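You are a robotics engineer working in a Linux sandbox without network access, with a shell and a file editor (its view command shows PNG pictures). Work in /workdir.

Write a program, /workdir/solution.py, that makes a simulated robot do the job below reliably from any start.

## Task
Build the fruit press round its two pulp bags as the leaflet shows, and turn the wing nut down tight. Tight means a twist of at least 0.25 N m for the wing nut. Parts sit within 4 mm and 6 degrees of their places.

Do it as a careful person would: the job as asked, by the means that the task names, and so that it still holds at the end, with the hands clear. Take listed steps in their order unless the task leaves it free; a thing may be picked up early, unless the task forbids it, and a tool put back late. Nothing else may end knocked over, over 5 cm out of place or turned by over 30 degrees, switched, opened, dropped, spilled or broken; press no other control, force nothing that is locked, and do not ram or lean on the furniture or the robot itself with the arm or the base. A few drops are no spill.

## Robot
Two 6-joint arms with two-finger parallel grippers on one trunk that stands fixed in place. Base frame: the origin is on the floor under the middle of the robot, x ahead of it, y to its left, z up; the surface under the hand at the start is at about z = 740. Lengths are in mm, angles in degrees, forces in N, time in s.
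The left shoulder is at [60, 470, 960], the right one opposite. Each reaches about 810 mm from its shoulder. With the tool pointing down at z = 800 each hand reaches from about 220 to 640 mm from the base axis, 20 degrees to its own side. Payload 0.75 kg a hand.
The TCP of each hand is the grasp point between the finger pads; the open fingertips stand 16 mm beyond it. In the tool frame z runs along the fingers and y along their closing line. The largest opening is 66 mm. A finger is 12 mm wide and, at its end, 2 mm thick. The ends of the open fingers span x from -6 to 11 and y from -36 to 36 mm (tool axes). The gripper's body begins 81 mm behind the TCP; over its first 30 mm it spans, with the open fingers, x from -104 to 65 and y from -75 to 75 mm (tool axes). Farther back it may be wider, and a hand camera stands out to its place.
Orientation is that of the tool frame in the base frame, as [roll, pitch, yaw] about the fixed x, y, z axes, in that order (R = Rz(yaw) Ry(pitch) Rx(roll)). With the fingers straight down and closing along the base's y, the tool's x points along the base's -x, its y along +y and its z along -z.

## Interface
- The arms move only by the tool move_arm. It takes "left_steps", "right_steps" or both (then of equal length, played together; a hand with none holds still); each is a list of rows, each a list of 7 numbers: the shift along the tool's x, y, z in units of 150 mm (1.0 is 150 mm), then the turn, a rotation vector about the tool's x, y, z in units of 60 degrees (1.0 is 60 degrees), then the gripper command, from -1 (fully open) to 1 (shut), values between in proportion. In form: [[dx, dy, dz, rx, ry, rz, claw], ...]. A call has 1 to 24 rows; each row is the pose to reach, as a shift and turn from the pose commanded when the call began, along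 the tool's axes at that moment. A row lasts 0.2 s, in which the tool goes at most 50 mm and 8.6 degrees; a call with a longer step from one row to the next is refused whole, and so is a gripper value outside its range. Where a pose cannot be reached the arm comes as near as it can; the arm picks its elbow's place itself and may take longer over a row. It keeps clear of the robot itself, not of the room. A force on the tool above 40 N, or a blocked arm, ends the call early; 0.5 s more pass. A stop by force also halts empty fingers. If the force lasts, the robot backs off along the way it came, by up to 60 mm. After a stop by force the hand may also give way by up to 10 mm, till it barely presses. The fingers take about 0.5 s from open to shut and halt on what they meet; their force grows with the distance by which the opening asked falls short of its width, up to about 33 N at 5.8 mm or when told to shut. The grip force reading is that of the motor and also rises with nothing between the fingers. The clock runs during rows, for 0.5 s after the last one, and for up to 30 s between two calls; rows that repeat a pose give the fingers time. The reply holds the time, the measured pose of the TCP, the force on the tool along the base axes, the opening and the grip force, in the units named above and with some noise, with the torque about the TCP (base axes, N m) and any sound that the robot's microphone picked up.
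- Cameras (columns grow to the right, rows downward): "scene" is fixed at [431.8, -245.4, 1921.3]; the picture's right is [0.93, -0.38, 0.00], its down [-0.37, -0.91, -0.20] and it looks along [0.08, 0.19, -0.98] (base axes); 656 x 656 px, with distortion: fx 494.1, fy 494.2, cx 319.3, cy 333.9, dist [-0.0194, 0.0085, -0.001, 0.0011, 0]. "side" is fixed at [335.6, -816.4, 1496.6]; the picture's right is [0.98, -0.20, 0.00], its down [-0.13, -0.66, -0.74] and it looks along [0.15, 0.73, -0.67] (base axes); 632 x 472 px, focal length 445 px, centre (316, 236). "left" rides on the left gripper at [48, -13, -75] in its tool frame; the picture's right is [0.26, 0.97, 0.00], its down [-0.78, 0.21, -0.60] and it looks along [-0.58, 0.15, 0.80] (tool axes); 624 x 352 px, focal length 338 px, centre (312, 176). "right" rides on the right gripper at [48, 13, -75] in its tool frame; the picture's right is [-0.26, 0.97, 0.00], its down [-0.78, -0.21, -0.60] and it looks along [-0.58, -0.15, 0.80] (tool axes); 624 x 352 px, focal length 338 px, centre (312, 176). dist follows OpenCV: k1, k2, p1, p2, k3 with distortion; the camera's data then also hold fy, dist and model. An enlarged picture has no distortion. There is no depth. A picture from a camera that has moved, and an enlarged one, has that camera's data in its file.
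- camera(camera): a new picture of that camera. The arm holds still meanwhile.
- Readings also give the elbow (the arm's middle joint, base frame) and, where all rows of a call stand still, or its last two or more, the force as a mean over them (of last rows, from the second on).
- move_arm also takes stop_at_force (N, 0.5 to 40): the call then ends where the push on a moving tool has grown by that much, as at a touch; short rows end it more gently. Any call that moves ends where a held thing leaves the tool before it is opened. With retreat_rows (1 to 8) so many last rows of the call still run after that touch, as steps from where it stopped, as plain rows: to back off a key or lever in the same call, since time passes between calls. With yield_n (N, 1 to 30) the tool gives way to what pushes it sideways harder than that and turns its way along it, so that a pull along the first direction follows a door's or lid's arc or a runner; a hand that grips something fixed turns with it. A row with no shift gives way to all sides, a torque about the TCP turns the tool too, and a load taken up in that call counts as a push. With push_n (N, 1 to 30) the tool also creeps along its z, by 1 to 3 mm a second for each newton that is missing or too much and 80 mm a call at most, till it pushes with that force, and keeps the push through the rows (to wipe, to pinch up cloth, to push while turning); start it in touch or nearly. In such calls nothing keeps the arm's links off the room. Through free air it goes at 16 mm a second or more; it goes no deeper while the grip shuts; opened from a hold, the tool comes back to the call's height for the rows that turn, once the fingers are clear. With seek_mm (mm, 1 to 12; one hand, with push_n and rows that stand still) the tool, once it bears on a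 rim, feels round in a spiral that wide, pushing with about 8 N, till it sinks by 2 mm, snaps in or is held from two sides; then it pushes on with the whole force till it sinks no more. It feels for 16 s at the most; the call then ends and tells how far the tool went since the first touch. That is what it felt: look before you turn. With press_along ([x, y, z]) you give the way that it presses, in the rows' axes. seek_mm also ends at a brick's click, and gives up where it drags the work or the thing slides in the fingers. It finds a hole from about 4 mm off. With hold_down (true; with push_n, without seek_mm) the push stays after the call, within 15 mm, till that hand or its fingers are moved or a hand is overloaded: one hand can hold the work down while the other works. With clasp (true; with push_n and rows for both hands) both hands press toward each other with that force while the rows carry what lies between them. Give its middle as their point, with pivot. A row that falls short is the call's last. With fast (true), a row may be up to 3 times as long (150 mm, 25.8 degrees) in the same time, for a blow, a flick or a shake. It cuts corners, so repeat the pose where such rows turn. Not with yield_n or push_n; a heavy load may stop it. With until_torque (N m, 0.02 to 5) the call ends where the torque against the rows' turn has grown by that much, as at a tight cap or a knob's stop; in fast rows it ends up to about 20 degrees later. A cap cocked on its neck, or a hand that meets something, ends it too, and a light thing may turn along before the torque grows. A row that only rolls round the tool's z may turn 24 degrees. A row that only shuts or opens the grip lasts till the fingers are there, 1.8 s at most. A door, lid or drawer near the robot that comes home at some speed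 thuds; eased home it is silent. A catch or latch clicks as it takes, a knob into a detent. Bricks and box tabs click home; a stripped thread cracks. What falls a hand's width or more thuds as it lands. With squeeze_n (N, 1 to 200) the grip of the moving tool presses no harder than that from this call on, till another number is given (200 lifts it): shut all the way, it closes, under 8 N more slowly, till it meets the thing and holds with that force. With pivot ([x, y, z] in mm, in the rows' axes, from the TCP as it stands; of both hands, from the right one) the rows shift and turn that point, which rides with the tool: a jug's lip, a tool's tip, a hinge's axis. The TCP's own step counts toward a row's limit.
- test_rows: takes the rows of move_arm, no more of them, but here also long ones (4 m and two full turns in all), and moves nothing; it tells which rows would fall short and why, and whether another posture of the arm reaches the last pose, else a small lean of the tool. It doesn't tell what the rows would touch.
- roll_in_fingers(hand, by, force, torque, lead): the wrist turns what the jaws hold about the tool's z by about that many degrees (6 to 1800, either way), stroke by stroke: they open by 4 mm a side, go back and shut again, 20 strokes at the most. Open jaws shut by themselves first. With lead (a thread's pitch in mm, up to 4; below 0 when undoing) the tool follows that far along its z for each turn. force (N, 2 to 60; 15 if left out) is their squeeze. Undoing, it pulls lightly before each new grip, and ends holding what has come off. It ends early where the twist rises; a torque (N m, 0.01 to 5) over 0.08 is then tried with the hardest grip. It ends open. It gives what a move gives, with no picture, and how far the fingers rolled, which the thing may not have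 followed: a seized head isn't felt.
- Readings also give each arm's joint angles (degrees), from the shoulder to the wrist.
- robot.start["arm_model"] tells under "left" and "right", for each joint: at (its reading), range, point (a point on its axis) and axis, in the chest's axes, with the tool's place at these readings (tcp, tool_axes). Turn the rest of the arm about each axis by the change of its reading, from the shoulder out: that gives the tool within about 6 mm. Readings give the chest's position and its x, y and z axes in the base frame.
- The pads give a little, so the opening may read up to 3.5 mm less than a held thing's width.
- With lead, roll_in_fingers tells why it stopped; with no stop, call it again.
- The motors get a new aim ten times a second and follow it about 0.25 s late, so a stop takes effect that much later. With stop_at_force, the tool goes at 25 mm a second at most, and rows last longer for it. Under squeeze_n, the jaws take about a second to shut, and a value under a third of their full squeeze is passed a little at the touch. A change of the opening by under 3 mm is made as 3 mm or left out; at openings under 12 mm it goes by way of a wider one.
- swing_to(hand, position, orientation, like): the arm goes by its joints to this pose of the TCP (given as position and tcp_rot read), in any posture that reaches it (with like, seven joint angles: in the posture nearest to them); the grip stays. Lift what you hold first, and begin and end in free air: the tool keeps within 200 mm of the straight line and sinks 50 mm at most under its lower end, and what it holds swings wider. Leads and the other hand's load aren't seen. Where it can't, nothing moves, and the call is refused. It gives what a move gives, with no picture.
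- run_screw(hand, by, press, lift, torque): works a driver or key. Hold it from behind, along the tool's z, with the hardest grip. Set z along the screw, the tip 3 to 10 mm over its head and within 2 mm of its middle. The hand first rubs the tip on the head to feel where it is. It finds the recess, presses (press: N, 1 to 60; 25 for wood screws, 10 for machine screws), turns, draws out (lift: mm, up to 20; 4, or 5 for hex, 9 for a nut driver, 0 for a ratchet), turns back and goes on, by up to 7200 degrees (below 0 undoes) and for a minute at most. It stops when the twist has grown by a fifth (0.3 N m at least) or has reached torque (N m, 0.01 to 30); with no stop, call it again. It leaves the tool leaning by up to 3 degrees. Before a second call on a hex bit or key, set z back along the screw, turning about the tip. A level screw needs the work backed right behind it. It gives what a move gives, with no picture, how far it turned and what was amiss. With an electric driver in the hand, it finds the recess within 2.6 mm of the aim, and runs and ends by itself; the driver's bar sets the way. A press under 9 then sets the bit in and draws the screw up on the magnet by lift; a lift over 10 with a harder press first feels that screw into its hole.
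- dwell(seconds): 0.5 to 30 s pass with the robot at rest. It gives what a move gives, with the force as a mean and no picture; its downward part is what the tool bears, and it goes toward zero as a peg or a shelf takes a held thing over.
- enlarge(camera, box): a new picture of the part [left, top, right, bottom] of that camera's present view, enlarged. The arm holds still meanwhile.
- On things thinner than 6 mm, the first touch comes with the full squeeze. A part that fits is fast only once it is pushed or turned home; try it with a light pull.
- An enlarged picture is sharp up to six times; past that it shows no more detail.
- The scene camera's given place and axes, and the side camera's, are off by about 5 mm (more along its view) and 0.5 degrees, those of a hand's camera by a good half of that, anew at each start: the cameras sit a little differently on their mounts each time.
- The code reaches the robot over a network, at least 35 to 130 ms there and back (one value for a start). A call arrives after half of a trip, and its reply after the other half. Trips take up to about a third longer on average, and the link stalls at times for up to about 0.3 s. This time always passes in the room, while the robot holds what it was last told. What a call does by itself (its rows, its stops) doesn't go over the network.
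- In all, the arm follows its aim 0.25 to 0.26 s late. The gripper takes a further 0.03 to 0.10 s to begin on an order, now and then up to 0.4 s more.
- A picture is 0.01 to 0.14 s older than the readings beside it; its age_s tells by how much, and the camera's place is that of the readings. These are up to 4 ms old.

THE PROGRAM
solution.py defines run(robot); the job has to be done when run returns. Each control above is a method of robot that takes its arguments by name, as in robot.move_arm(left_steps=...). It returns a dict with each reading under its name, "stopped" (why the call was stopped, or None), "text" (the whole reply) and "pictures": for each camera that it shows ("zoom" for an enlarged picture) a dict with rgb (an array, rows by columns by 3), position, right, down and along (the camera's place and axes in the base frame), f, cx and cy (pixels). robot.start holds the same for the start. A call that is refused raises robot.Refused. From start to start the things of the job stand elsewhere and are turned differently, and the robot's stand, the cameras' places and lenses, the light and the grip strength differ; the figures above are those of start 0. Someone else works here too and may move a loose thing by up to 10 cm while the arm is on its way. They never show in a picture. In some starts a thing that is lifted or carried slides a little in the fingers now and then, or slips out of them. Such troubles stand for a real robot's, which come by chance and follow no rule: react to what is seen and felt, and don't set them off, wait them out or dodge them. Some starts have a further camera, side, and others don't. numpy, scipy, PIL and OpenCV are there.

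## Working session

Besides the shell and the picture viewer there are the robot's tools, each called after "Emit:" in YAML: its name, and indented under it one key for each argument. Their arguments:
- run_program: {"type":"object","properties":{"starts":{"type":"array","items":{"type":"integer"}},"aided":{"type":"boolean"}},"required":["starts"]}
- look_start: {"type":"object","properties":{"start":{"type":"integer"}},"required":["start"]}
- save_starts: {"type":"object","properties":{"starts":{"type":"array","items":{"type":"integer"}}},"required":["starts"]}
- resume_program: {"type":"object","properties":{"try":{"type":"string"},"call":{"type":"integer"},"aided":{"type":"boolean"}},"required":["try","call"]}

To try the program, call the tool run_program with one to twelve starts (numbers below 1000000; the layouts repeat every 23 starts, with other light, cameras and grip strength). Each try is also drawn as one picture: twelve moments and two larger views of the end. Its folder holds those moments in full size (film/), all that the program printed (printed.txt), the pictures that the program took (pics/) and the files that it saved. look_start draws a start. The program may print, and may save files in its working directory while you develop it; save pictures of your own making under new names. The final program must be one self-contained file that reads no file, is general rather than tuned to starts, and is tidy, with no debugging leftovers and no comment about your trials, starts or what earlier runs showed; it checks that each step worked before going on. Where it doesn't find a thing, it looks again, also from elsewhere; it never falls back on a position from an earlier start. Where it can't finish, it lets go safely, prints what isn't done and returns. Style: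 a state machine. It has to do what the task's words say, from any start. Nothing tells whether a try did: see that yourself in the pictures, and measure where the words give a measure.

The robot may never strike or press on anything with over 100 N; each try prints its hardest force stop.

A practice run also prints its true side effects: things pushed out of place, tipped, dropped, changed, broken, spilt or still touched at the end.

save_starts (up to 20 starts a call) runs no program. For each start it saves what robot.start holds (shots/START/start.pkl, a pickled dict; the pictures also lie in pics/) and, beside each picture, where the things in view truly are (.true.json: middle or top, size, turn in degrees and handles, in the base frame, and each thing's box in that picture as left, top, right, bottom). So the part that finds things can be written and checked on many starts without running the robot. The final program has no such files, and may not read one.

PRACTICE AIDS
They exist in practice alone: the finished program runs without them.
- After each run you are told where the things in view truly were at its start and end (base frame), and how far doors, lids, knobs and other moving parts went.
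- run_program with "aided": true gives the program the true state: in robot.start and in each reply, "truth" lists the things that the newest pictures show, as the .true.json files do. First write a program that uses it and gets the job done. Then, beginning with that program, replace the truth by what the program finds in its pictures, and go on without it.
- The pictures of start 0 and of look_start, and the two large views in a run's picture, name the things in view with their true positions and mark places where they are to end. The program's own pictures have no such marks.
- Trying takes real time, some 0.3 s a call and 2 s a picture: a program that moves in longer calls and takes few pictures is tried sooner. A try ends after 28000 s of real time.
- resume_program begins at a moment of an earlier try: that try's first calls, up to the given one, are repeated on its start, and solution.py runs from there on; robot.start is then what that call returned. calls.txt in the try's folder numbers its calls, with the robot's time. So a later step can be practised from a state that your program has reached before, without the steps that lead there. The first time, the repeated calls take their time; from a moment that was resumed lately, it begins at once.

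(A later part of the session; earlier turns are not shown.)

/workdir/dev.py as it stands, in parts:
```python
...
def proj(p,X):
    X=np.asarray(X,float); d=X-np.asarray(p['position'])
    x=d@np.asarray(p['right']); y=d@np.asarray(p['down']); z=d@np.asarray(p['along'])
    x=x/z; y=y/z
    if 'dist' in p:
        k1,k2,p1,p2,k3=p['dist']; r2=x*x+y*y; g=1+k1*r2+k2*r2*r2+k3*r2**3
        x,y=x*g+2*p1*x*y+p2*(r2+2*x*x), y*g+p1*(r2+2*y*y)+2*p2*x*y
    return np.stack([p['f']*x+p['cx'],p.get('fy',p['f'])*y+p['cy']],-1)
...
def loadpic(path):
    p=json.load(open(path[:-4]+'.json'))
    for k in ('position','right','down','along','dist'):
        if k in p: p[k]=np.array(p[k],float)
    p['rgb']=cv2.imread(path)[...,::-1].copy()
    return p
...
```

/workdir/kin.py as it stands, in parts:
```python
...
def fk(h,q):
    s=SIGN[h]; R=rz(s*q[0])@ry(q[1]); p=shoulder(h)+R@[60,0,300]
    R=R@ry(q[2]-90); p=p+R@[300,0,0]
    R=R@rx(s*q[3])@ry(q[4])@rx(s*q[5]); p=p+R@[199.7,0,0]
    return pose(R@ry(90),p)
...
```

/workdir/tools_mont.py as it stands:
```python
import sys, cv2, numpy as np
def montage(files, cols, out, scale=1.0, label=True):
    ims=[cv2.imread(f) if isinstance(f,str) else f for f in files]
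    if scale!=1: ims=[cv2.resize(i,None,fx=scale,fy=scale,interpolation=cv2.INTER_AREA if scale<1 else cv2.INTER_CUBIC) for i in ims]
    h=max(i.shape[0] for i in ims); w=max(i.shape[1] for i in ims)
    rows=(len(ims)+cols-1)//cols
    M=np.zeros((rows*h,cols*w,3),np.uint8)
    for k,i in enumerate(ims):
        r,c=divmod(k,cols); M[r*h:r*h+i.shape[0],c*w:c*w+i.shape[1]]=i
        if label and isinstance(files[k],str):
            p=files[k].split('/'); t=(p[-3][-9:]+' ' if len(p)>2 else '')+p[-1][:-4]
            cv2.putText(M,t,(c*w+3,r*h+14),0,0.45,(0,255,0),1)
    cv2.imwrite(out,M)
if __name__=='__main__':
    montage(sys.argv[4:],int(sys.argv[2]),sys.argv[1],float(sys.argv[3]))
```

View /workdir/start0/pics/000_scene.png

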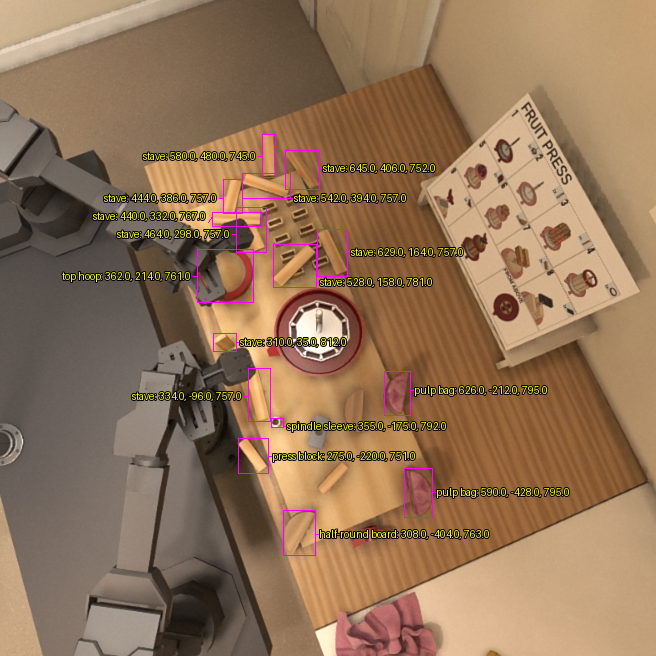

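View /workdir/start0/pics/000_side.png

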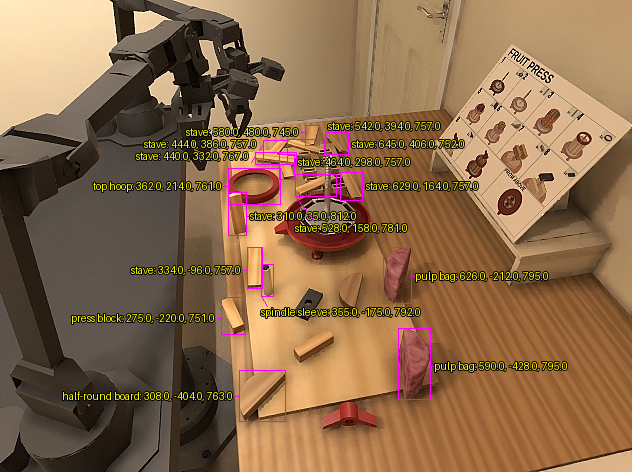

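```bash
cd /workdir && ls runs runs/006_start4 runs/006_start4/film && cat runs/006_start4/calls.txt | cut -c1-220 | head -50; python3 -c "
import pickle
L=pickle.load(open('runs/006_start4/log.pkl','rb'))
for e in L: print(e['h'],e['q'].round(0),e['r']['stopped'],e['r'][e['h']+'_contact_force'])
"
```

```text
runs:
003_start0
004_start0
005_start0
005_start23
006_start0
006_start1
006_start10
006_start11
006_start2
006_start3
006_start4
006_start5
006_start6
006_start7
006_start8
006_start9

runs/006_start4:
calls.txt
film
film.png
log.pkl
pics
printed.txt
solution.py

runs/006_start4/film:
00_0s.png
01_5s.png
02_5s.png
03_12s.png
04_17s.png
05_17s.png
06_23s.png
07_23s.png
08_28s.png
09_34s.png
10_34s.png
11_34s.png
1 2.1 s swing_to
2 4.1 s swing_to
3 4.2 s enlarge
4 4.3 s enlarge
5 4.5 s enlarge
6 4.6 s enlarge
7 4.7 s enlarge
8 4.9 s enlarge
9 5.0 s enlarge
10 5.2 s enlarge
11 5.3 s enlarge
12 8.0 s swing_to
13 8.1 s camera
14 9.4 s swing_to
15 9.5 s camera
16 11.7 s swing_to
17 11.8 s camera
18 14.5 s swing_to
19 14.6 s camera
20 16.6 s swing_to
21 16.7 s camera
22 18.2 s swing_to
23 18.3 s camera
24 20.4 s swing_to
25 23.1 s swing_to
26 23.2 s camera
27 24.4 s swing_to
28 24.6 s camera
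29 25.4 s swing_to
30 25.5 s camera
31 28.4 s swing_to
32 28.5 s camera
33 30.5 s swing_to
34 30.6 s camera
35 32.1 s swing_to
36 32.2 s camera
37 34.2 s swing_to
left [ 33.  47.  23.  27. 113.  22.] None [-1.1, 1.4, 1.4]
left [ 46.  50.  18.   4. 118.  23.] None [-1.3, 1.7, 1.1]
left [ 34.  45.  28. -10. 103. -82.] None [14.2, -10.1, 3.4]
left [ -1. -12. 124.  47.  73.  36.] None [6.4, -0.4, 0.3]
left [  5.  24.  65.   8. 102.  -6.] None [-8.6, 0.9, -2.7]
left [38. 19. 78. 29. 96. 17.] None [8.2, -7.5, 0.5]
right [ 33.  47.  23.  27. 113.  22.] None [-10.5, -7.2, -4.3]
right [ 46.  50.  18.   4. 118.  23.] None [-6.9, -7.1, -2.8]
right [ 34.  45.  28. -10. 103. -82.] stopped (right hand): the force on the tool passed its limit at 40 N (the readings are from after the stop); the commanded pose is now the measured one [9.2, 10.8, 1.6]
right [ -1. -12. 124.  47.  73.  36.] None [6.6, -0.3, 0.3]
right [  5.  24.  65.   8. 102.  -6.] None [-9.8, -1.0, -4.2]
right [38. 19. 78. 29. 96. 17.] None [8.0, 6.8, 1.0]
```

```bash
cd /workdir && cat runs/006_start4/printed.txt | head; python3 -c "
import pickle,numpy as np
from kin import *
L=pickle.load(open('runs/006_start4/log.pkl','rb'))
for e in L[7:9]: print(e['r']['text']); print(fk('right',e['q']).round(2))
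"; python3 tools_mont.py tmp/m.png 3 0.7 runs/006_start4/film/06_23s.png runs/006_start4/film/08_28s.png runs/006_start4/pics/028_right.png runs/006_start4/pics/030_right.png; ls runs/006_start4/pics | head -50
```

```text
time: 24.4
left_position: [177.6, 469.8, 1101.5]
left_tcp_rot: [-179.9, -0.4, 179.8]
left_contact_force: [2.8, 0.0, 1.2]
left_moment: [-0.05, -0.15, 0.0]
left_opening: 66.0
left_finger_force: 0.1
left_joint angles: [0.0, -44.5, 0.0, 117.9, 0.1, 107.1, -0.2]
left_elbow: [-108.0, 469.9, 1216.0]
right_position: [416.1, -81.9, 1013.5]
right_tcp_rot: [178.5, -7.7, -155.0]
right_contact_force: [-6.9, -7.1, -2.8]
right_moment: [0.25, -0.16, -0.05]
right_opening: 66.0
right_finger_force: 0.1
right_joint angles: [45.9, 50.2, 0.0, 19.3, 4.7, 117.1, 22.9]
right_elbow: [247.0, -276.9, 1106.1]
chest position: [0.1, -0.1, 960.1]
chest axes: [[1.0, 0.0, 0.0], [0.0, 1.0, 0.0], [0.0, 0.0, 1.0]]
[[-9.00000e-01 -4.20000e-01 -1.10000e-01  4.17720e+02]
 [-4.20000e-01  9.10000e-01 -2.00000e-02 -8.37000e+01]
 [ 1.10000e-01  3.00000e-02 -9.90000e-01  1.02281e+03]
 [ 0.00000e+00  0.00000e+00  0.00000e+00  1.00000e+00]]
time: 25.4
left_position: [177.6, 469.9, 1101.5]
left_tcp_rot: [-179.9, -0.5, 179.8]
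left_contact_force: [-0.9, -0.4, 0.3]
left_moment: [-0.05, -0.06, -0.04]
left_opening: 66.0
left_finger_force: 0.1
left_joint angles: [0.0, -44.5, 0.0, 117.9, 0.1, 107.1, -0.2]
left_elbow: [-108.0, 469.9, 1216.0]
right_position: [418.4, -80.1, 993.2]
right_tcp_rot: [179.1, -9.3, -155.0]
right_contact_force: [9.2, 10.8, 1.6]
right_moment: [-0.08, 0.11, 0.06]
right_opening: 66.0
right_finger_force: 0.1
right_joint angles: [45.8, 51.9, 0.0, 20.2, 4.6, 116.2, 22.6]
right_elbow: [249.9, -273.9, 1098.0]
chest position: [0.1, -0.1, 960.1]
chest axes: [[1.0, 0.0, 0.0], [0.0, 1.0, 0.0], [0.0, 0.0, 1.0]]
stops so far: 1, the hardest at 40 N
stopped (right hand): the force on the tool passed its limit at 40 N (the readings are from after the stop); the commanded pose is now the measured one
[[ 3.70000e-01 -9.20000e-01  1.50000e-01  5.39940e+02]
 [-9.10000e-01 -3.90000e-01 -1.10000e-01 -1.93790e+02]
 [ 1.60000e-01 -9.00000e-02 -9.80000e-01  1.02294e+03]
 [ 0.00000e+00  0.00000e+00  0.00000e+00  1.00000e+00]]
000_left.json
000_left.png
000_right.json
000_right.png
000_scene.json
000_scene.png
000_side.json
000_side.png
003_zoom.json
003_zoom.png
004_zoom.json
004_zoom.png
005_zoom.json
005_zoom.png
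006_zoom.json
006_zoom.png
007_zoom.json
007_zoom.png
008_zoom.json
008_zoom.png
009_zoom.json
009_zoom.png
011_zoom.json
011_zoom.png
012_zoom.json
012_zoom.png
014_left.json
014_left.png
016_left.json
016_left.png
019_left.json
019_left.png
021_left.json
021_left.png
023_left.json
023_left.png
026_left.json
026_left.png
030_right.json
030_right.png
032_right.json
032_right.png
034_right.json
034_right.png
037_right.json
037_right.png
039_right.json
039_right.png
041_right.json
041_right.png[ WARN:0@0.024] global loadsave.cpp:275 findDecoder imread_('runs/006_start4/pics/028_right.png'): can't open/read file: check file path/integrity
Traceback (most recent call last):
  File "/workdir/tools_mont.py", line 15, in <module>
    montage(sys.argv[4:],int(sys.argv[2]),sys.argv[1],float(sys.argv[3]))
    ~~~~~~~^^^^^^^^^^^^^^^^^^^^^^^^^^^^^^^^^^^^^^^^^^^^^^^^^^^^^^^^^^^^^^
  File "/workdir/tools_mont.py", line 4, in montage
    if scale!=1: ims=[cv2.resize(i,None,fx=scale,fy=scale,interpolation=cv2.INTER_AREA if scale<1 else cv2.INTER_CUBIC) for i in ims]
                      ~~~~~~~~~~^^^^^^^^^^^^^^^^^^^^^^^^^^^^^^^^^^^^^^^^^^^^^^^^^^^^^^^^^^^^^^^^^^^^^^^^^^^^^^^^^^^^^^^
cv2.error: OpenCV(4.12.0) /io/opencv/modules/imgproc/src/resize.cpp:4208: error: (-215:Assertion failed) !ssize.empty() in function 'resize'
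```

Emit:
run_program:
  starts: [12,13,14,15,16,17,18,19,20,21,22]

```text
start 12: the program ran to its end; ended at 35 s after 37 calls; force stops 0; side effects: none; picture: runs/007_start12/film.png
truly, at the start (base frame, mm): spindle sleeve middle [355.0, -175.0, 792.0], turned -90.0 degrees; stave middle [421.0, 158.0, 757.0], turned 172.0 degrees; stave middle [617.0, 132.0, 812.0], turned 102.0 degrees; stave middle [333.0, 87.0, 757.0], turned -86.0 degrees; stave middle [552.0, 408.0, 812.0], turned 173.0 degrees; stave middle [529.0, 163.0, 781.0], turned 163.0 degrees; stave middle [587.0, 406.0, 812.0], turned 171.0 degrees; stave middle [480.0, 303.0, 767.0], turned 77.0 degrees; stave middle [477.0, 335.0, 757.0], turned 80.0 degrees; stave middle [543.0, 361.0, 812.0], turned 137.0 degrees; stave middle [364.0, -28.0, 757.0], turned -104.0 degrees; top hoop middle [350.0, 301.0, 761.0], turned 23.0 degrees; pulp bag middle [604.0, -351.0, 795.0], turned 8.0 degrees; half-round board middle [510.0, -215.0, 763.0], turned -90.0 degrees; press block middle [344.0, -380.0, 764.0], turned 1.0 degrees; pulp bag middle [410.0, -308.0, 795.0], turned 4.0 degrees
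truly, at the end (base frame, mm): spindle sleeve middle [355.0, -175.0, 792.0], turned -90.0 degrees; stave middle [421.0, 158.0, 757.0], turned 172.0 degrees; stave middle [617.0, 132.0, 812.0], turned 102.0 degrees; stave middle [333.0, 87.0, 757.0], turned -86.0 degrees; stave middle [552.0, 408.0, 812.0], turned 173.0 degrees; stave middle [529.0, 163.0, 781.0], turned 163.0 degrees; stave middle [587.0, 406.0, 812.0], turned 171.0 degrees; stave middle [480.0, 303.0, 767.0], turned 77.0 degrees; stave middle [477.0, 335.0, 757.0], turned 80.0 degrees; stave middle [543.0, 361.0, 812.0], turned 137.0 degrees; stave middle [364.0, -28.0, 757.0], turned -104.0 degrees; top hoop middle [350.0, 301.0, 761.0], turned 23.0 degrees; pulp bag middle [604.0, -351.0, 795.0], turned 8.0 degrees; half-round board middle [510.0, -215.0, 763.0], turned -90.0 degrees; press block middle [344.0, -380.0, 764.0], turned 1.0 degrees; pulp bag middle [410.0, -308.0, 795.0], turned 4.0 degrees

start 13: the program ran to its end; ended at 35 s after 37 calls; force stops 0; side effects: none; picture: runs/007_start13/film.png
truly, at the start (base frame, mm): spindle sleeve middle [405.0, -75.0, 792.0], turned -90.0 degrees; stave middle [682.0, 258.0, 812.0], turned 113.0 degrees; stave middle [392.0, 169.0, 757.0], turned -164.0 degrees; stave middle [480.0, 272.0, 776.0], turned 122.0 degrees; stave middle [617.0, 493.0, 757.0], turned -136.0 degrees; stave middle [443.0, 451.0, 757.0], turned 174.0 degrees; stave middle [549.0, 592.0, 755.0], turned -177.0 degrees; stave middle [663.0, 442.0, 800.0], turned 93.0 degrees; stave middle [588.0, 256.0, 781.0], turned 135.0 degrees; stave middle [489.0, 212.0, 757.0], turned 174.0 degrees; stave middle [529.0, 452.0, 757.0], turned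 175.0 degrees; top hoop middle [445.0, 330.0, 761.0], turned -90.0 degrees; pulp bag middle [657.0, -137.0, 795.0], turned -29.0 degrees; half-round board middle [410.0, -362.0, 759.0], turned 180.0 degrees; press block middle [373.0, 21.0, 764.0], turned -146.0 degrees; pulp bag middle [499.0, -227.0, 795.0], turned 17.0 degrees
truly, at the end (base frame, mm): spindle sleeve middle [405.0, -75.0, 792.0], turned -90.0 degrees; stave middle [682.0, 258.0, 812.0], turned 113.0 degrees; stave middle [392.0, 169.0, 757.0], turned -164.0 degrees; stave middle [480.0, 272.0, 776.0], turned 122.0 degrees; stave middle [617.0, 493.0, 757.0], turned -136.0 degrees; stave middle [443.0, 451.0, 757.0], turned 174.0 degrees; stave middle [549.0, 592.0, 755.0], turned -177.0 degrees; stave middle [663.0, 442.0, 800.0], turned 93.0 degrees; stave middle [588.0, 256.0, 781.0], turned 135.0 degrees; stave middle [489.0, 212.0, 757.0], turned 174.0 degrees; stave middle [529.0, 452.0, 757.0], turned 175.0 degrees; top hoop middle [445.0, 330.0, 761.0], turned -90.0 degrees; pulp bag middle [657.0, -137.0, 795.0], turned -29.0 degrees; half-round board middle [410.0, -362.0, 759.0], turned 180.0 degrees; press block middle [373.0, 21.0, 764.0], turned -146.0 degrees; pulp bag middle [499.0, -227.0, 795.0], turned 17.0 degrees

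start 14: the program ran to its end; ended at 34 s after 37 calls; force stops 0; side effects: none; picture: runs/007_start14/film.png
truly, at the start (base frame, mm): spindle sleeve middle [355.0, -75.0, 792.0], turned -90.0 degrees; stave middle [560.0, 543.0, 753.0], turned -90.0 degrees; stave middle [332.0, 288.0, 757.0], turned 5.0 degrees; stave middle [427.0, 344.0, 764.0], turned 131.0 degrees; stave middle [721.0, 348.0, 745.0], turned 86.0 degrees; stave middle [363.0, 21.0, 757.0], turned 167.0 degrees; stave middle [462.0, 330.0, 757.0], turned -43.0 degrees; stave middle [654.0, 428.0, 745.0], turned -151.0 degrees; stave middle [475.0, 260.0, 771.0], turned -152.0 degrees; stave middle [634.0, 229.0, 757.0], turned 177.0 degrees; stave middle [340.0, 202.0, 757.0], turned 27.0 degrees; top hoop middle [337.0, 396.0, 761.0], turned -9.0 degrees; pulp bag middle [629.0, -164.0, 795.0], turned 146.0 degrees; half-round board middle [510.0, -115.0, 763.0], turned -90.0 degrees; press block middle [402.0, -204.0, 764.0], turned 168.0 degrees; pulp bag middle [631.0, -291.0, 795.0], turned -17.0 degrees
truly, at the end (base frame, mm): spindle sleeve middle [355.0, -75.0, 792.0], turned -90.0 degrees; stave middle [560.0, 543.0, 753.0], turned -90.0 degrees; stave middle [332.0, 288.0, 757.0], turned 5.0 degrees; stave middle [423.0, 346.0, 764.0], turned 131.0 degrees; stave middle [721.0, 348.0, 745.0], turned 86.0 degrees; stave middle [363.0, 21.0, 757.0], turned 167.0 degrees; stave middle [462.0, 330.0, 757.0], turned -42.0 degrees; stave middle [654.0, 428.0, 745.0], turned -151.0 degrees; stave middle [475.0, 260.0, 771.0], turned -152.0 degrees; stave middle [634.0, 229.0, 757.0], turned 177.0 degrees; stave middle [340.0, 202.0, 757.0], turned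 27.0 degrees; top hoop middle [337.0, 396.0, 761.0], turned -9.0 degrees; pulp bag middle [629.0, -164.0, 795.0], turned 146.0 degrees; half-round board middle [510.0, -115.0, 763.0], turned -90.0 degrees; press block middle [402.0, -204.0, 764.0], turned 168.0 degrees; pulp bag middle [631.0, -291.0, 795.0], turned -17.0 degrees

start 15: the program ran to its end; ended at 34 s after 37 calls; force stops 0; side effects: none; picture: runs/007_start15/film.png
truly, at the start (base frame, mm): spindle sleeve middle [355.0, -175.0, 792.0], turned -90.0 degrees; stave middle [530.0, 332.0, 781.0], turned -78.0 degrees; stave middle [456.0, 430.0, 759.0], turned 143.0 degrees; stave middle [706.0, 341.0, 745.0], turned -136.0 degrees; stave middle [540.0, 111.0, 757.0], turned 172.0 degrees; stave middle [482.0, 208.0, 767.0], turned -13.0 degrees; stave middle [476.0, 230.0, 757.0], turned 165.0 degrees; stave middle [651.0, 160.0, 751.0], turned 177.0 degrees; stave middle [450.0, 340.0, 757.0], turned -42.0 degrees; stave middle [512.0, 491.0, 745.0], turned 171.0 degrees; stave middle [622.0, 212.0, 812.0], turned -56.0 degrees; top hoop middle [344.0, 222.0, 761.0], turned -105.0 degrees; pulp bag middle [446.0, -257.0, 795.0], turned 102.0 degrees; half-round board middle [510.0, -215.0, 763.0], turned -90.0 degrees; press block middle [337.0, -122.0, 764.0], turned 26.0 degrees; pulp bag middle [634.0, -380.0, 795.0], turned -112.0 degrees
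truly, at the end (base frame, mm): spindle sleeve middle [355.0, -175.0, 792.0], turned -90.0 degrees; stave middle [530.0, 332.0, 781.0], turned -78.0 degrees; stave middle [456.0, 430.0, 759.0], turned 143.0 degrees; stave middle [706.0, 341.0, 745.0], turned -136.0 degrees; stave middle [540.0, 111.0, 757.0], turned 172.0 degrees; stave middle [482.0, 208.0, 767.0], turned -13.0 degrees; stave middle [476.0, 230.0, 757.0], turned 165.0 degrees; stave middle [651.0, 160.0, 751.0], turned 177.0 degrees; stave middle [450.0, 340.0, 757.0], turned -42.0 degrees; stave middle [512.0, 491.0, 745.0], turned 171.0 degrees; stave middle [622.0, 212.0, 812.0], turned -56.0 degrees; top hoop middle [344.0, 222.0, 761.0], turned -105.0 degrees; pulp bag middle [446.0, -257.0, 795.0], turned 102.0 degrees; half-round board middle [510.0, -215.0, 763.0], turned -90.0 degrees; press block middle [337.0, -122.0, 764.0], turned 26.0 degrees; pulp bag middle [634.0, -380.0, 795.0], turned -112.0 degrees

start 16: the program ran to its end; ended at 35 s after 37 calls; force stops 0; side effects: none; picture: runs/007_start16/film.png
truly, at the start (base frame, mm): spindle sleeve middle [355.0, -175.0, 792.0], turned -90.0 degrees; stave middle [433.0, 329.0, 757.0], turned 170.0 degrees; stave middle [704.0, 229.0, 745.0], turned -167.0 degrees; stave middle [362.0, -12.0, 757.0], turned 169.0 degrees; stave middle [728.0, 350.0, 745.0], turned 23.0 degrees; stave middle [371.0, 71.0, 757.0], turned 170.0 degrees; stave middle [704.0, 180.0, 745.0], turned -175.0 degrees; stave middle [477.0, 125.0, 757.0], turned 170.0 degrees; stave middle [472.0, 389.0, 757.0], turned -140.0 degrees; stave middle [584.0, 363.0, 757.0], turned 174.0 degrees; stave middle [330.0, 24.0, 757.0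], turned 7.0 degrees; top hoop middle [356.0, 209.0, 761.0], turned 102.0 degrees; pulp bag middle [606.0, -232.0, 795.0], turned -167.0 degrees; half-round board middle [510.0, -215.0, 763.0], turned -90.0 degrees; press block middle [545.0, -380.0, 764.0], turned -47.0 degrees; pulp bag middle [686.0, -291.0, 760.0], turned -45.0 degrees
truly, at the end (base frame, mm): spindle sleeve middle [355.0, -175.0, 792.0], turned -90.0 degrees; stave middle [433.0, 329.0, 757.0], turned 170.0 degrees; stave middle [704.0, 229.0, 745.0], turned -167.0 degrees; stave middle [362.0, -12.0, 757.0], turned 169.0 degrees; stave middle [728.0, 350.0, 745.0], turned 23.0 degrees; stave middle [371.0, 71.0, 757.0], turned 170.0 degrees; stave middle [704.0, 180.0, 745.0], turned -175.0 degrees; stave middle [477.0, 125.0, 757.0], turned 170.0 degrees; stave middle [472.0, 389.0, 757.0], turned -140.0 degrees; stave middle [584.0, 363.0, 757.0], turned 174.0 degrees; stave middle [330.0, 24.0, 757.0], turned 7.0 degrees; top hoop middle [356.0, 209.0, 761.0], turned 102.0 degrees; pulp bag middle [606.0, -232.0, 795.0], turned -167.0 degrees; half-round board middle [510.0, -215.0, 763.0], turned -90.0 degrees; press block middle [545.0, -380.0, 764.0], turned -47.0 degrees; pulp bag middle [686.0, -291.0, 760.0], turned -45.0 degrees

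start 17: the program ran to its end; ended at 34 s after 37 calls; force stops 0; side effects: none; picture: runs/007_start17/film.png
truly, at the start (base frame, mm): spindle sleeve middle [355.0, -175.0, 792.0], turned -90.0 degrees; stave middle [545.0, 312.0, 812.0], turned -104.0 degrees; stave middle [348.0, 58.0, 757.0], turned 171.0 degrees; stave middle [530.0, 247.0, 781.0], turned -56.0 degrees; stave middle [400.0, 177.0, 776.0], turned -86.0 degrees; stave middle [641.0, 206.0, 754.0], turned -180.0 degrees; stave middle [476.0, 120.0, 757.0], turned 171.0 degrees; stave middle [620.0, 420.0, 755.0], turned -90.0 degrees; stave middle [455.0, 331.0, 757.0], turned 171.0 degrees; stave middle [336.0, 106.0, 757.0], turned 133.0 degrees; stave middle [644.0, 368.0, 800.0], turned -5.0 degrees; top hoop middle [395.0, 230.0, 761.0], turned -90.0 degrees; pulp bag middle [647.0, -193.0, 793.0], turned 11.0 degrees; half-round board middle [518.0, -248.0, 763.0], turned 84.0 degrees; press block middle [340.0, -107.0, 764.0], turned -52.0 degrees; pulp bag middle [620.0, -342.0, 795.0], turned 175.0 degrees
truly, at the end (base frame, mm): spindle sleeve middle [355.0, -175.0, 792.0], turned -90.0 degrees; stave middle [545.0, 312.0, 812.0], turned -104.0 degrees; stave middle [348.0, 58.0, 757.0], turned 171.0 degrees; stave middle [530.0, 247.0, 781.0], turned -56.0 degrees; stave middle [400.0, 177.0, 776.0], turned -86.0 degrees; stave middle [641.0, 206.0, 754.0], turned -180.0 degrees; stave middle [476.0, 120.0, 757.0], turned 171.0 degrees; stave middle [620.0, 420.0, 755.0], turned -90.0 degrees; stave middle [455.0, 331.0, 757.0], turned 171.0 degrees; stave middle [336.0, 106.0, 757.0], turned 133.0 degrees; stave middle [644.0, 368.0, 800.0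], turned -5.0 degrees; top hoop middle [395.0, 230.0, 761.0], turned -90.0 degrees; pulp bag middle [647.0, -193.0, 793.0], turned 11.0 degrees; half-round board middle [518.0, -248.0, 763.0], turned 84.0 degrees; press block middle [340.0, -107.0, 764.0], turned -52.0 degrees; pulp bag middle [620.0, -342.0, 795.0], turned 175.0 degrees

start 18: the program ran to its end; ended at 34 s after 37 calls; force stops 0; side effects: none; picture: runs/007_start18/film.png
truly, at the start (base frame, mm): spindle sleeve middle [355.0, -175.0, 792.0], turned -90.0 degrees; stave middle [405.0, 366.0, 757.0], turned 172.0 degrees; stave middle [597.0, 81.0, 765.0], turned 111.0 degrees; stave middle [622.0, 119.0, 757.0], turned 111.0 degrees; stave middle [516.0, 302.0, 767.0], turned -93.0 degrees; stave middle [396.0, -149.0, 757.0], turned 172.0 degrees; stave middle [572.0, 417.0, 800.0], turned -95.0 degrees; stave middle [522.0, 127.0, 772.0], turned 83.0 degrees; stave middle [536.0, 376.0, 757.0], turned 172.0 degrees; stave middle [631.0, 177.0, 812.0], turned 110.0 degrees; stave middle [337.0, 85.0, 757.0], turned 172.0 degrees; top hoop middle [395.0, 230.0, 761.0], turned -90.0 degrees; pulp bag middle [595.0, -215.0, 795.0], turned -90.0 degrees; half-round board middle [510.0, -215.0, 763.0], turned -90.0 degrees; press block middle [394.0, -243.0, 764.0], turned -124.0 degrees; pulp bag middle [618.0, -404.0, 795.0], turned -120.0 degrees
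truly, at the end (base frame, mm): spindle sleeve middle [355.0, -175.0, 792.0], turned -90.0 degrees; stave middle [405.0, 366.0, 757.0], turned 172.0 degrees; stave middle [597.0, 81.0, 765.0], turned 111.0 degrees; stave middle [622.0, 119.0, 757.0], turned 111.0 degrees; stave middle [516.0, 302.0, 767.0], turned -93.0 degrees; stave middle [396.0, -149.0, 757.0], turned 172.0 degrees; stave middle [572.0, 417.0, 800.0], turned -95.0 degrees; stave middle [522.0, 127.0, 772.0], turned 83.0 degrees; stave middle [536.0, 376.0, 757.0], turned 172.0 degrees; stave middle [631.0, 177.0, 812.0], turned 110.0 degrees; stave middle [337.0, 85.0, 757.0], turned 172.0 degrees; top hoop middle [395.0, 230.0, 761.0], turned -90.0 degrees; pulp bag middle [595.0, -215.0, 795.0], turned -90.0 degrees; half-round board middle [510.0, -215.0, 763.0], turned -90.0 degrees; press block middle [394.0, -243.0, 764.0], turned -124.0 degrees; pulp bag middle [618.0, -404.0, 795.0], turned -120.0 degrees

start 19: the program ran to its end; ended at 33 s after 37 calls; force stops 0; side effects: none; picture: runs/007_start19/film.png
truly, at the start (base frame, mm): spindle sleeve middle [355.0, -175.0, 792.0], turned -90.0 degrees; stave middle [521.0, 419.0, 800.0], turned 95.0 degrees; stave middle [494.0, 390.0, 757.0], turned -115.0 degrees; stave middle [456.0, 113.0, 757.0], turned 170.0 degrees; stave middle [575.0, 258.0, 812.0], turned -64.0 degrees; stave middle [377.0, 349.0, 757.0], turned 170.0 degrees; stave middle [476.0, 344.0, 812.0], turned 154.0 degrees; stave middle [619.0, 385.0, 757.0], turned -171.0 degrees; stave middle [313.0, 112.0, 757.0], turned 6.0 degrees; stave middle [520.0, 169.0, 813.0], turned 0.0 degrees; stave middle [484.0, 192.0, 812.0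], turned -71.0 degrees; top hoop middle [365.0, 234.0, 761.0], turned -104.0 degrees; pulp bag middle [624.0, -233.0, 795.0], turned -42.0 degrees; half-round board middle [495.0, -282.0, 763.0], turned 101.0 degrees; press block middle [315.0, 18.0, 764.0], turned 97.0 degrees; pulp bag middle [689.0, -359.0, 766.0], turned 125.0 degrees
truly, at the end (base frame, mm): spindle sleeve middle [355.0, -175.0, 792.0], turned -90.0 degrees; stave middle [521.0, 419.0, 800.0], turned 95.0 degrees; stave middle [494.0, 390.0, 757.0], turned -115.0 degrees; stave middle [456.0, 113.0, 757.0], turned 170.0 degrees; stave middle [575.0, 258.0, 812.0], turned -64.0 degrees; stave middle [377.0, 349.0, 757.0], turned 170.0 degrees; stave middle [476.0, 344.0, 812.0], turned 154.0 degrees; stave middle [619.0, 385.0, 757.0], turned -171.0 degrees; stave middle [313.0, 112.0, 757.0], turned 6.0 degrees; stave middle [520.0, 169.0, 813.0], turned 0.0 degrees; stave middle [484.0, 192.0, 812.0], turned -71.0 degrees; top hoop middle [365.0, 234.0, 761.0], turned -104.0 degrees; pulp bag middle [624.0, -233.0, 795.0], turned -42.0 degrees; half-round board middle [495.0, -282.0, 763.0], turned 101.0 degrees; press block middle [315.0, 18.0, 764.0], turned 97.0 degrees; pulp bag middle [689.0, -359.0, 766.0], turned 125.0 degrees

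start 20: the program ran to its end; ended at 35 s after 37 calls; force stops 0; side effects: none; picture: runs/007_start20/film.png
truly, at the start (base frame, mm): spindle sleeve middle [405.0, -125.0, 792.0], turned -90.0 degrees; stave middle [522.0, 181.0, 757.0], turned 174.0 degrees; stave middle [504.0, 443.0, 757.0], turned -69.0 degrees; stave middle [408.0, 80.0, 757.0], turned 174.0 degrees; stave middle [621.0, 170.0, 812.0], turned -2.0 degrees; stave middle [505.0, 389.0, 757.0], turned 174.0 degrees; stave middle [482.0, 437.0, 767.0], turned -54.0 degrees; stave middle [473.0, 180.0, 812.0], turned -62.0 degrees; stave middle [594.0, 395.0, 812.0], turned 88.0 degrees; stave middle [575.0, 539.0, 755.0], turned 175.0 degrees; stave middle [376.0, 98.0, 757.0], turned 80.0 degrees; top hoop middle [445.0, 280.0, 761.0], turned -90.0 degrees; pulp bag middle [675.0, -150.0, 795.0], turned 53.0 degrees; half-round board middle [560.0, -165.0, 763.0], turned -90.0 degrees; press block middle [378.0, -55.0, 764.0], turned -38.0 degrees; pulp bag middle [643.0, -324.0, 795.0], turned 120.0 degrees
truly, at the end (base frame, mm): spindle sleeve middle [405.0, -125.0, 792.0], turned -90.0 degrees; stave middle [522.0, 181.0, 757.0], turned 174.0 degrees; stave middle [504.0, 443.0, 757.0], turned -69.0 degrees; stave middle [408.0, 80.0, 757.0], turned 174.0 degrees; stave middle [621.0, 170.0, 812.0], turned -2.0 degrees; stave middle [505.0, 389.0, 757.0], turned 174.0 degrees; stave middle [482.0, 437.0, 767.0], turned -54.0 degrees; stave middle [473.0, 180.0, 812.0], turned -62.0 degrees; stave middle [594.0, 395.0, 812.0], turned 88.0 degrees; stave middle [575.0, 539.0, 755.0], turned 175.0 degrees; stave middle [376.0, 98.0, 757.0], turned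 80.0 degrees; top hoop middle [445.0, 280.0, 761.0], turned -90.0 degrees; pulp bag middle [675.0, -150.0, 795.0], turned 53.0 degrees; half-round board middle [560.0, -165.0, 763.0], turned -90.0 degrees; press block middle [378.0, -55.0, 764.0], turned -38.0 degrees; pulp bag middle [643.0, -324.0, 795.0], turned 120.0 degrees

start 21: the program ran to its end; ended at 34 s after 37 calls; force stops 0; side effects: none; picture: runs/007_start21/film.png
truly, at the start (base frame, mm): spindle sleeve middle [355.0, -75.0, 792.0], turned -90.0 degrees; stave middle [429.0, 218.0, 757.0], turned 170.0 degrees; stave middle [720.0, 425.0, 745.0], turned -71.0 degrees; stave middle [362.0, 201.0, 757.0], turned 170.0 degrees; stave middle [327.0, 63.0, 757.0], turned 8.0 degrees; stave middle [551.0, 554.0, 752.0], turned -90.0 degrees; stave middle [729.0, 288.0, 745.0], turned -46.0 degrees; stave middle [657.0, 470.0, 756.0], turned 0.0 degrees; stave middle [600.0, 525.0, 754.0], turned -90.0 degrees; stave middle [483.0, 238.0, 757.0], turned 170.0 degrees; stave middle [467.0, 491.0, 757.0], turned -95.0 degrees; top hoop middle [384.0, 366.0, 761.0], turned -120.0 degrees; pulp bag middle [626.0, -125.0, 795.0], turned -63.0 degrees; half-round board middle [492.0, -116.0, 763.0], turned -179.0 degrees; press block middle [339.0, -19.0, 764.0], turned -33.0 degrees; pulp bag middle [628.0, -268.0, 795.0], turned -75.0 degrees
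truly, at the end (base frame, mm): spindle sleeve middle [355.0, -75.0, 792.0], turned -90.0 degrees; stave middle [429.0, 218.0, 757.0], turned 170.0 degrees; stave middle [720.0, 425.0, 745.0], turned -71.0 degrees; stave middle [362.0, 201.0, 757.0], turned 170.0 degrees; stave middle [327.0, 63.0, 757.0], turned 8.0 degrees; stave middle [551.0, 554.0, 752.0], turned -90.0 degrees; stave middle [729.0, 288.0, 745.0], turned -46.0 degrees; stave middle [657.0, 470.0, 756.0], turned 0.0 degrees; stave middle [600.0, 525.0, 754.0], turned -90.0 degrees; stave middle [483.0, 238.0, 757.0], turned 170.0 degrees; stave middle [467.0, 491.0, 757.0], turned -95.0 degrees; top hoop middle [384.0, 366.0, 761.0], turned -120.0 degrees; pulp bag middle [626.0, -125.0, 795.0], turned -63.0 degrees; half-round board middle [492.0, -116.0, 763.0], turned -179.0 degrees; press block middle [339.0, -19.0, 764.0], turned -33.0 degrees; pulp bag middle [628.0, -268.0, 795.0], turned -75.0 degrees

start 22: the program ran to its end; ended at 33 s after 37 calls; force stops 0; side effects: none; picture: runs/007_start22/film.png
truly, at the start (base frame, mm): spindle sleeve middle [355.0, -75.0, 792.0], turned -90.0 degrees; stave middle [496.0, 477.0, 757.0], turned 172.0 degrees; stave middle [518.0, 435.0, 802.0], turned 90.0 degrees; stave middle [551.0, 210.0, 757.0], turned 172.0 degrees; stave middle [387.0, 221.0, 757.0], turned 172.0 degrees; stave middle [339.0, 211.0, 757.0], turned 172.0 degrees; stave middle [645.0, 446.0, 752.0], turned -180.0 degrees; stave middle [570.0, 517.0, 756.0], turned -90.0 degrees; stave middle [563.0, 351.0, 812.0], turned -46.0 degrees; stave middle [529.0, 275.0, 767.0], turned -88.0 degrees; stave middle [426.0, 251.0, 812.0], turned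 -58.0 degrees; top hoop middle [370.0, 395.0, 761.0], turned -69.0 degrees; pulp bag middle [595.0, -115.0, 795.0], turned -90.0 degrees; half-round board middle [510.0, -115.0, 763.0], turned -90.0 degrees; press block middle [316.0, -198.0, 764.0], turned -167.0 degrees; pulp bag middle [623.0, -321.0, 795.0], turned 76.0 degrees
truly, at the end (base frame, mm): spindle sleeve middle [355.0, -75.0, 792.0], turned -90.0 degrees; stave middle [496.0, 477.0, 757.0], turned 172.0 degrees; stave middle [518.0, 435.0, 802.0], turned 90.0 degrees; stave middle [551.0, 210.0, 757.0], turned 172.0 degrees; stave middle [387.0, 221.0, 757.0], turned 172.0 degrees; stave middle [339.0, 211.0, 757.0], turned 172.0 degrees; stave middle [645.0, 446.0, 752.0], turned -180.0 degrees; stave middle [570.0, 517.0, 756.0], turned -90.0 degrees; stave middle [563.0, 351.0, 812.0], turned -46.0 degrees; stave middle [529.0, 275.0, 767.0], turned -88.0 degrees; stave middle [426.0, 251.0, 812.0], turned -58.0 degrees; top hoop middle [370.0, 395.0, 761.0], turned -69.0 degrees; pulp bag middle [595.0, -115.0, 795.0], turned -90.0 degrees; half-round board middle [510.0, -115.0, 763.0], turned -90.0 degrees; press block middle [316.0, -198.0, 764.0], turned -167.0 degrees; pulp bag middle [623.0, -321.0, 795.0], turned 76.0 degrees
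```

```bash
cd /workdir && cat >> dev.py <<'EOF'
import glob
def rundir(l): return glob.glob(f'/workdir/runs/00[67]_start{l}')[0]
def zooms(l): return [loadpic(f) for f in sorted(glob.glob(rundir(l)+'/pics/*_zoom.png'))]
def hands(l,h): return [loadpic(f) for f in sorted(glob.glob(rundir(l)+f'/pics/*_{h}.png'))][1:]
def mosaic(Z,z=757,x0=220,x1=820,y0=-560,y1=660,res=1.0):
    xs=np.arange(x1,x0,-res); ys=np.arange(y1,y0,-res)
    X,Y=np.meshgrid(xs,ys,indexing='ij'); P=np.stack([X,Y,np.full_like(X,z)],-1)
    out=np.zeros(X.shape+(3,),np.uint8); best=np.full(X.shape,-1e9)
    for p in Z:
        uv=proj(p,P).astype(np.float32); H,W=p['rgb'].shape[:2]
        m=np.minimum(np.minimum(uv[...,0],W-uv[...,0]),np.minimum(uv[...,1],H-uv[...,1]))
        im=cv2.remap(p['rgb'][...,::-1].copy(),uv[...,0]-.5,uv[...,1]-.5,cv2.INTER_CUBIC)
        k=(m>best)&(m>0); out[k]=im[k]; best[k]=m[k]
    return out
EOF
python3 -c "
from dev import *
for l in range(23):
    Z=zooms(l); im=mosaic(Z[1:]); cv2.putText(im,str(l),(10,40),0,1.3,(255,255,255),3); cv2.imwrite(f'tmp/top{l}.png',im)
for k in range(0,24,6):
    montage([f'tmp/top{l}.png' for l in range(k,min(k+6,23))],2,f'tmp/tops{k}.png',0.8)
"
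```

```text
(no output)
```

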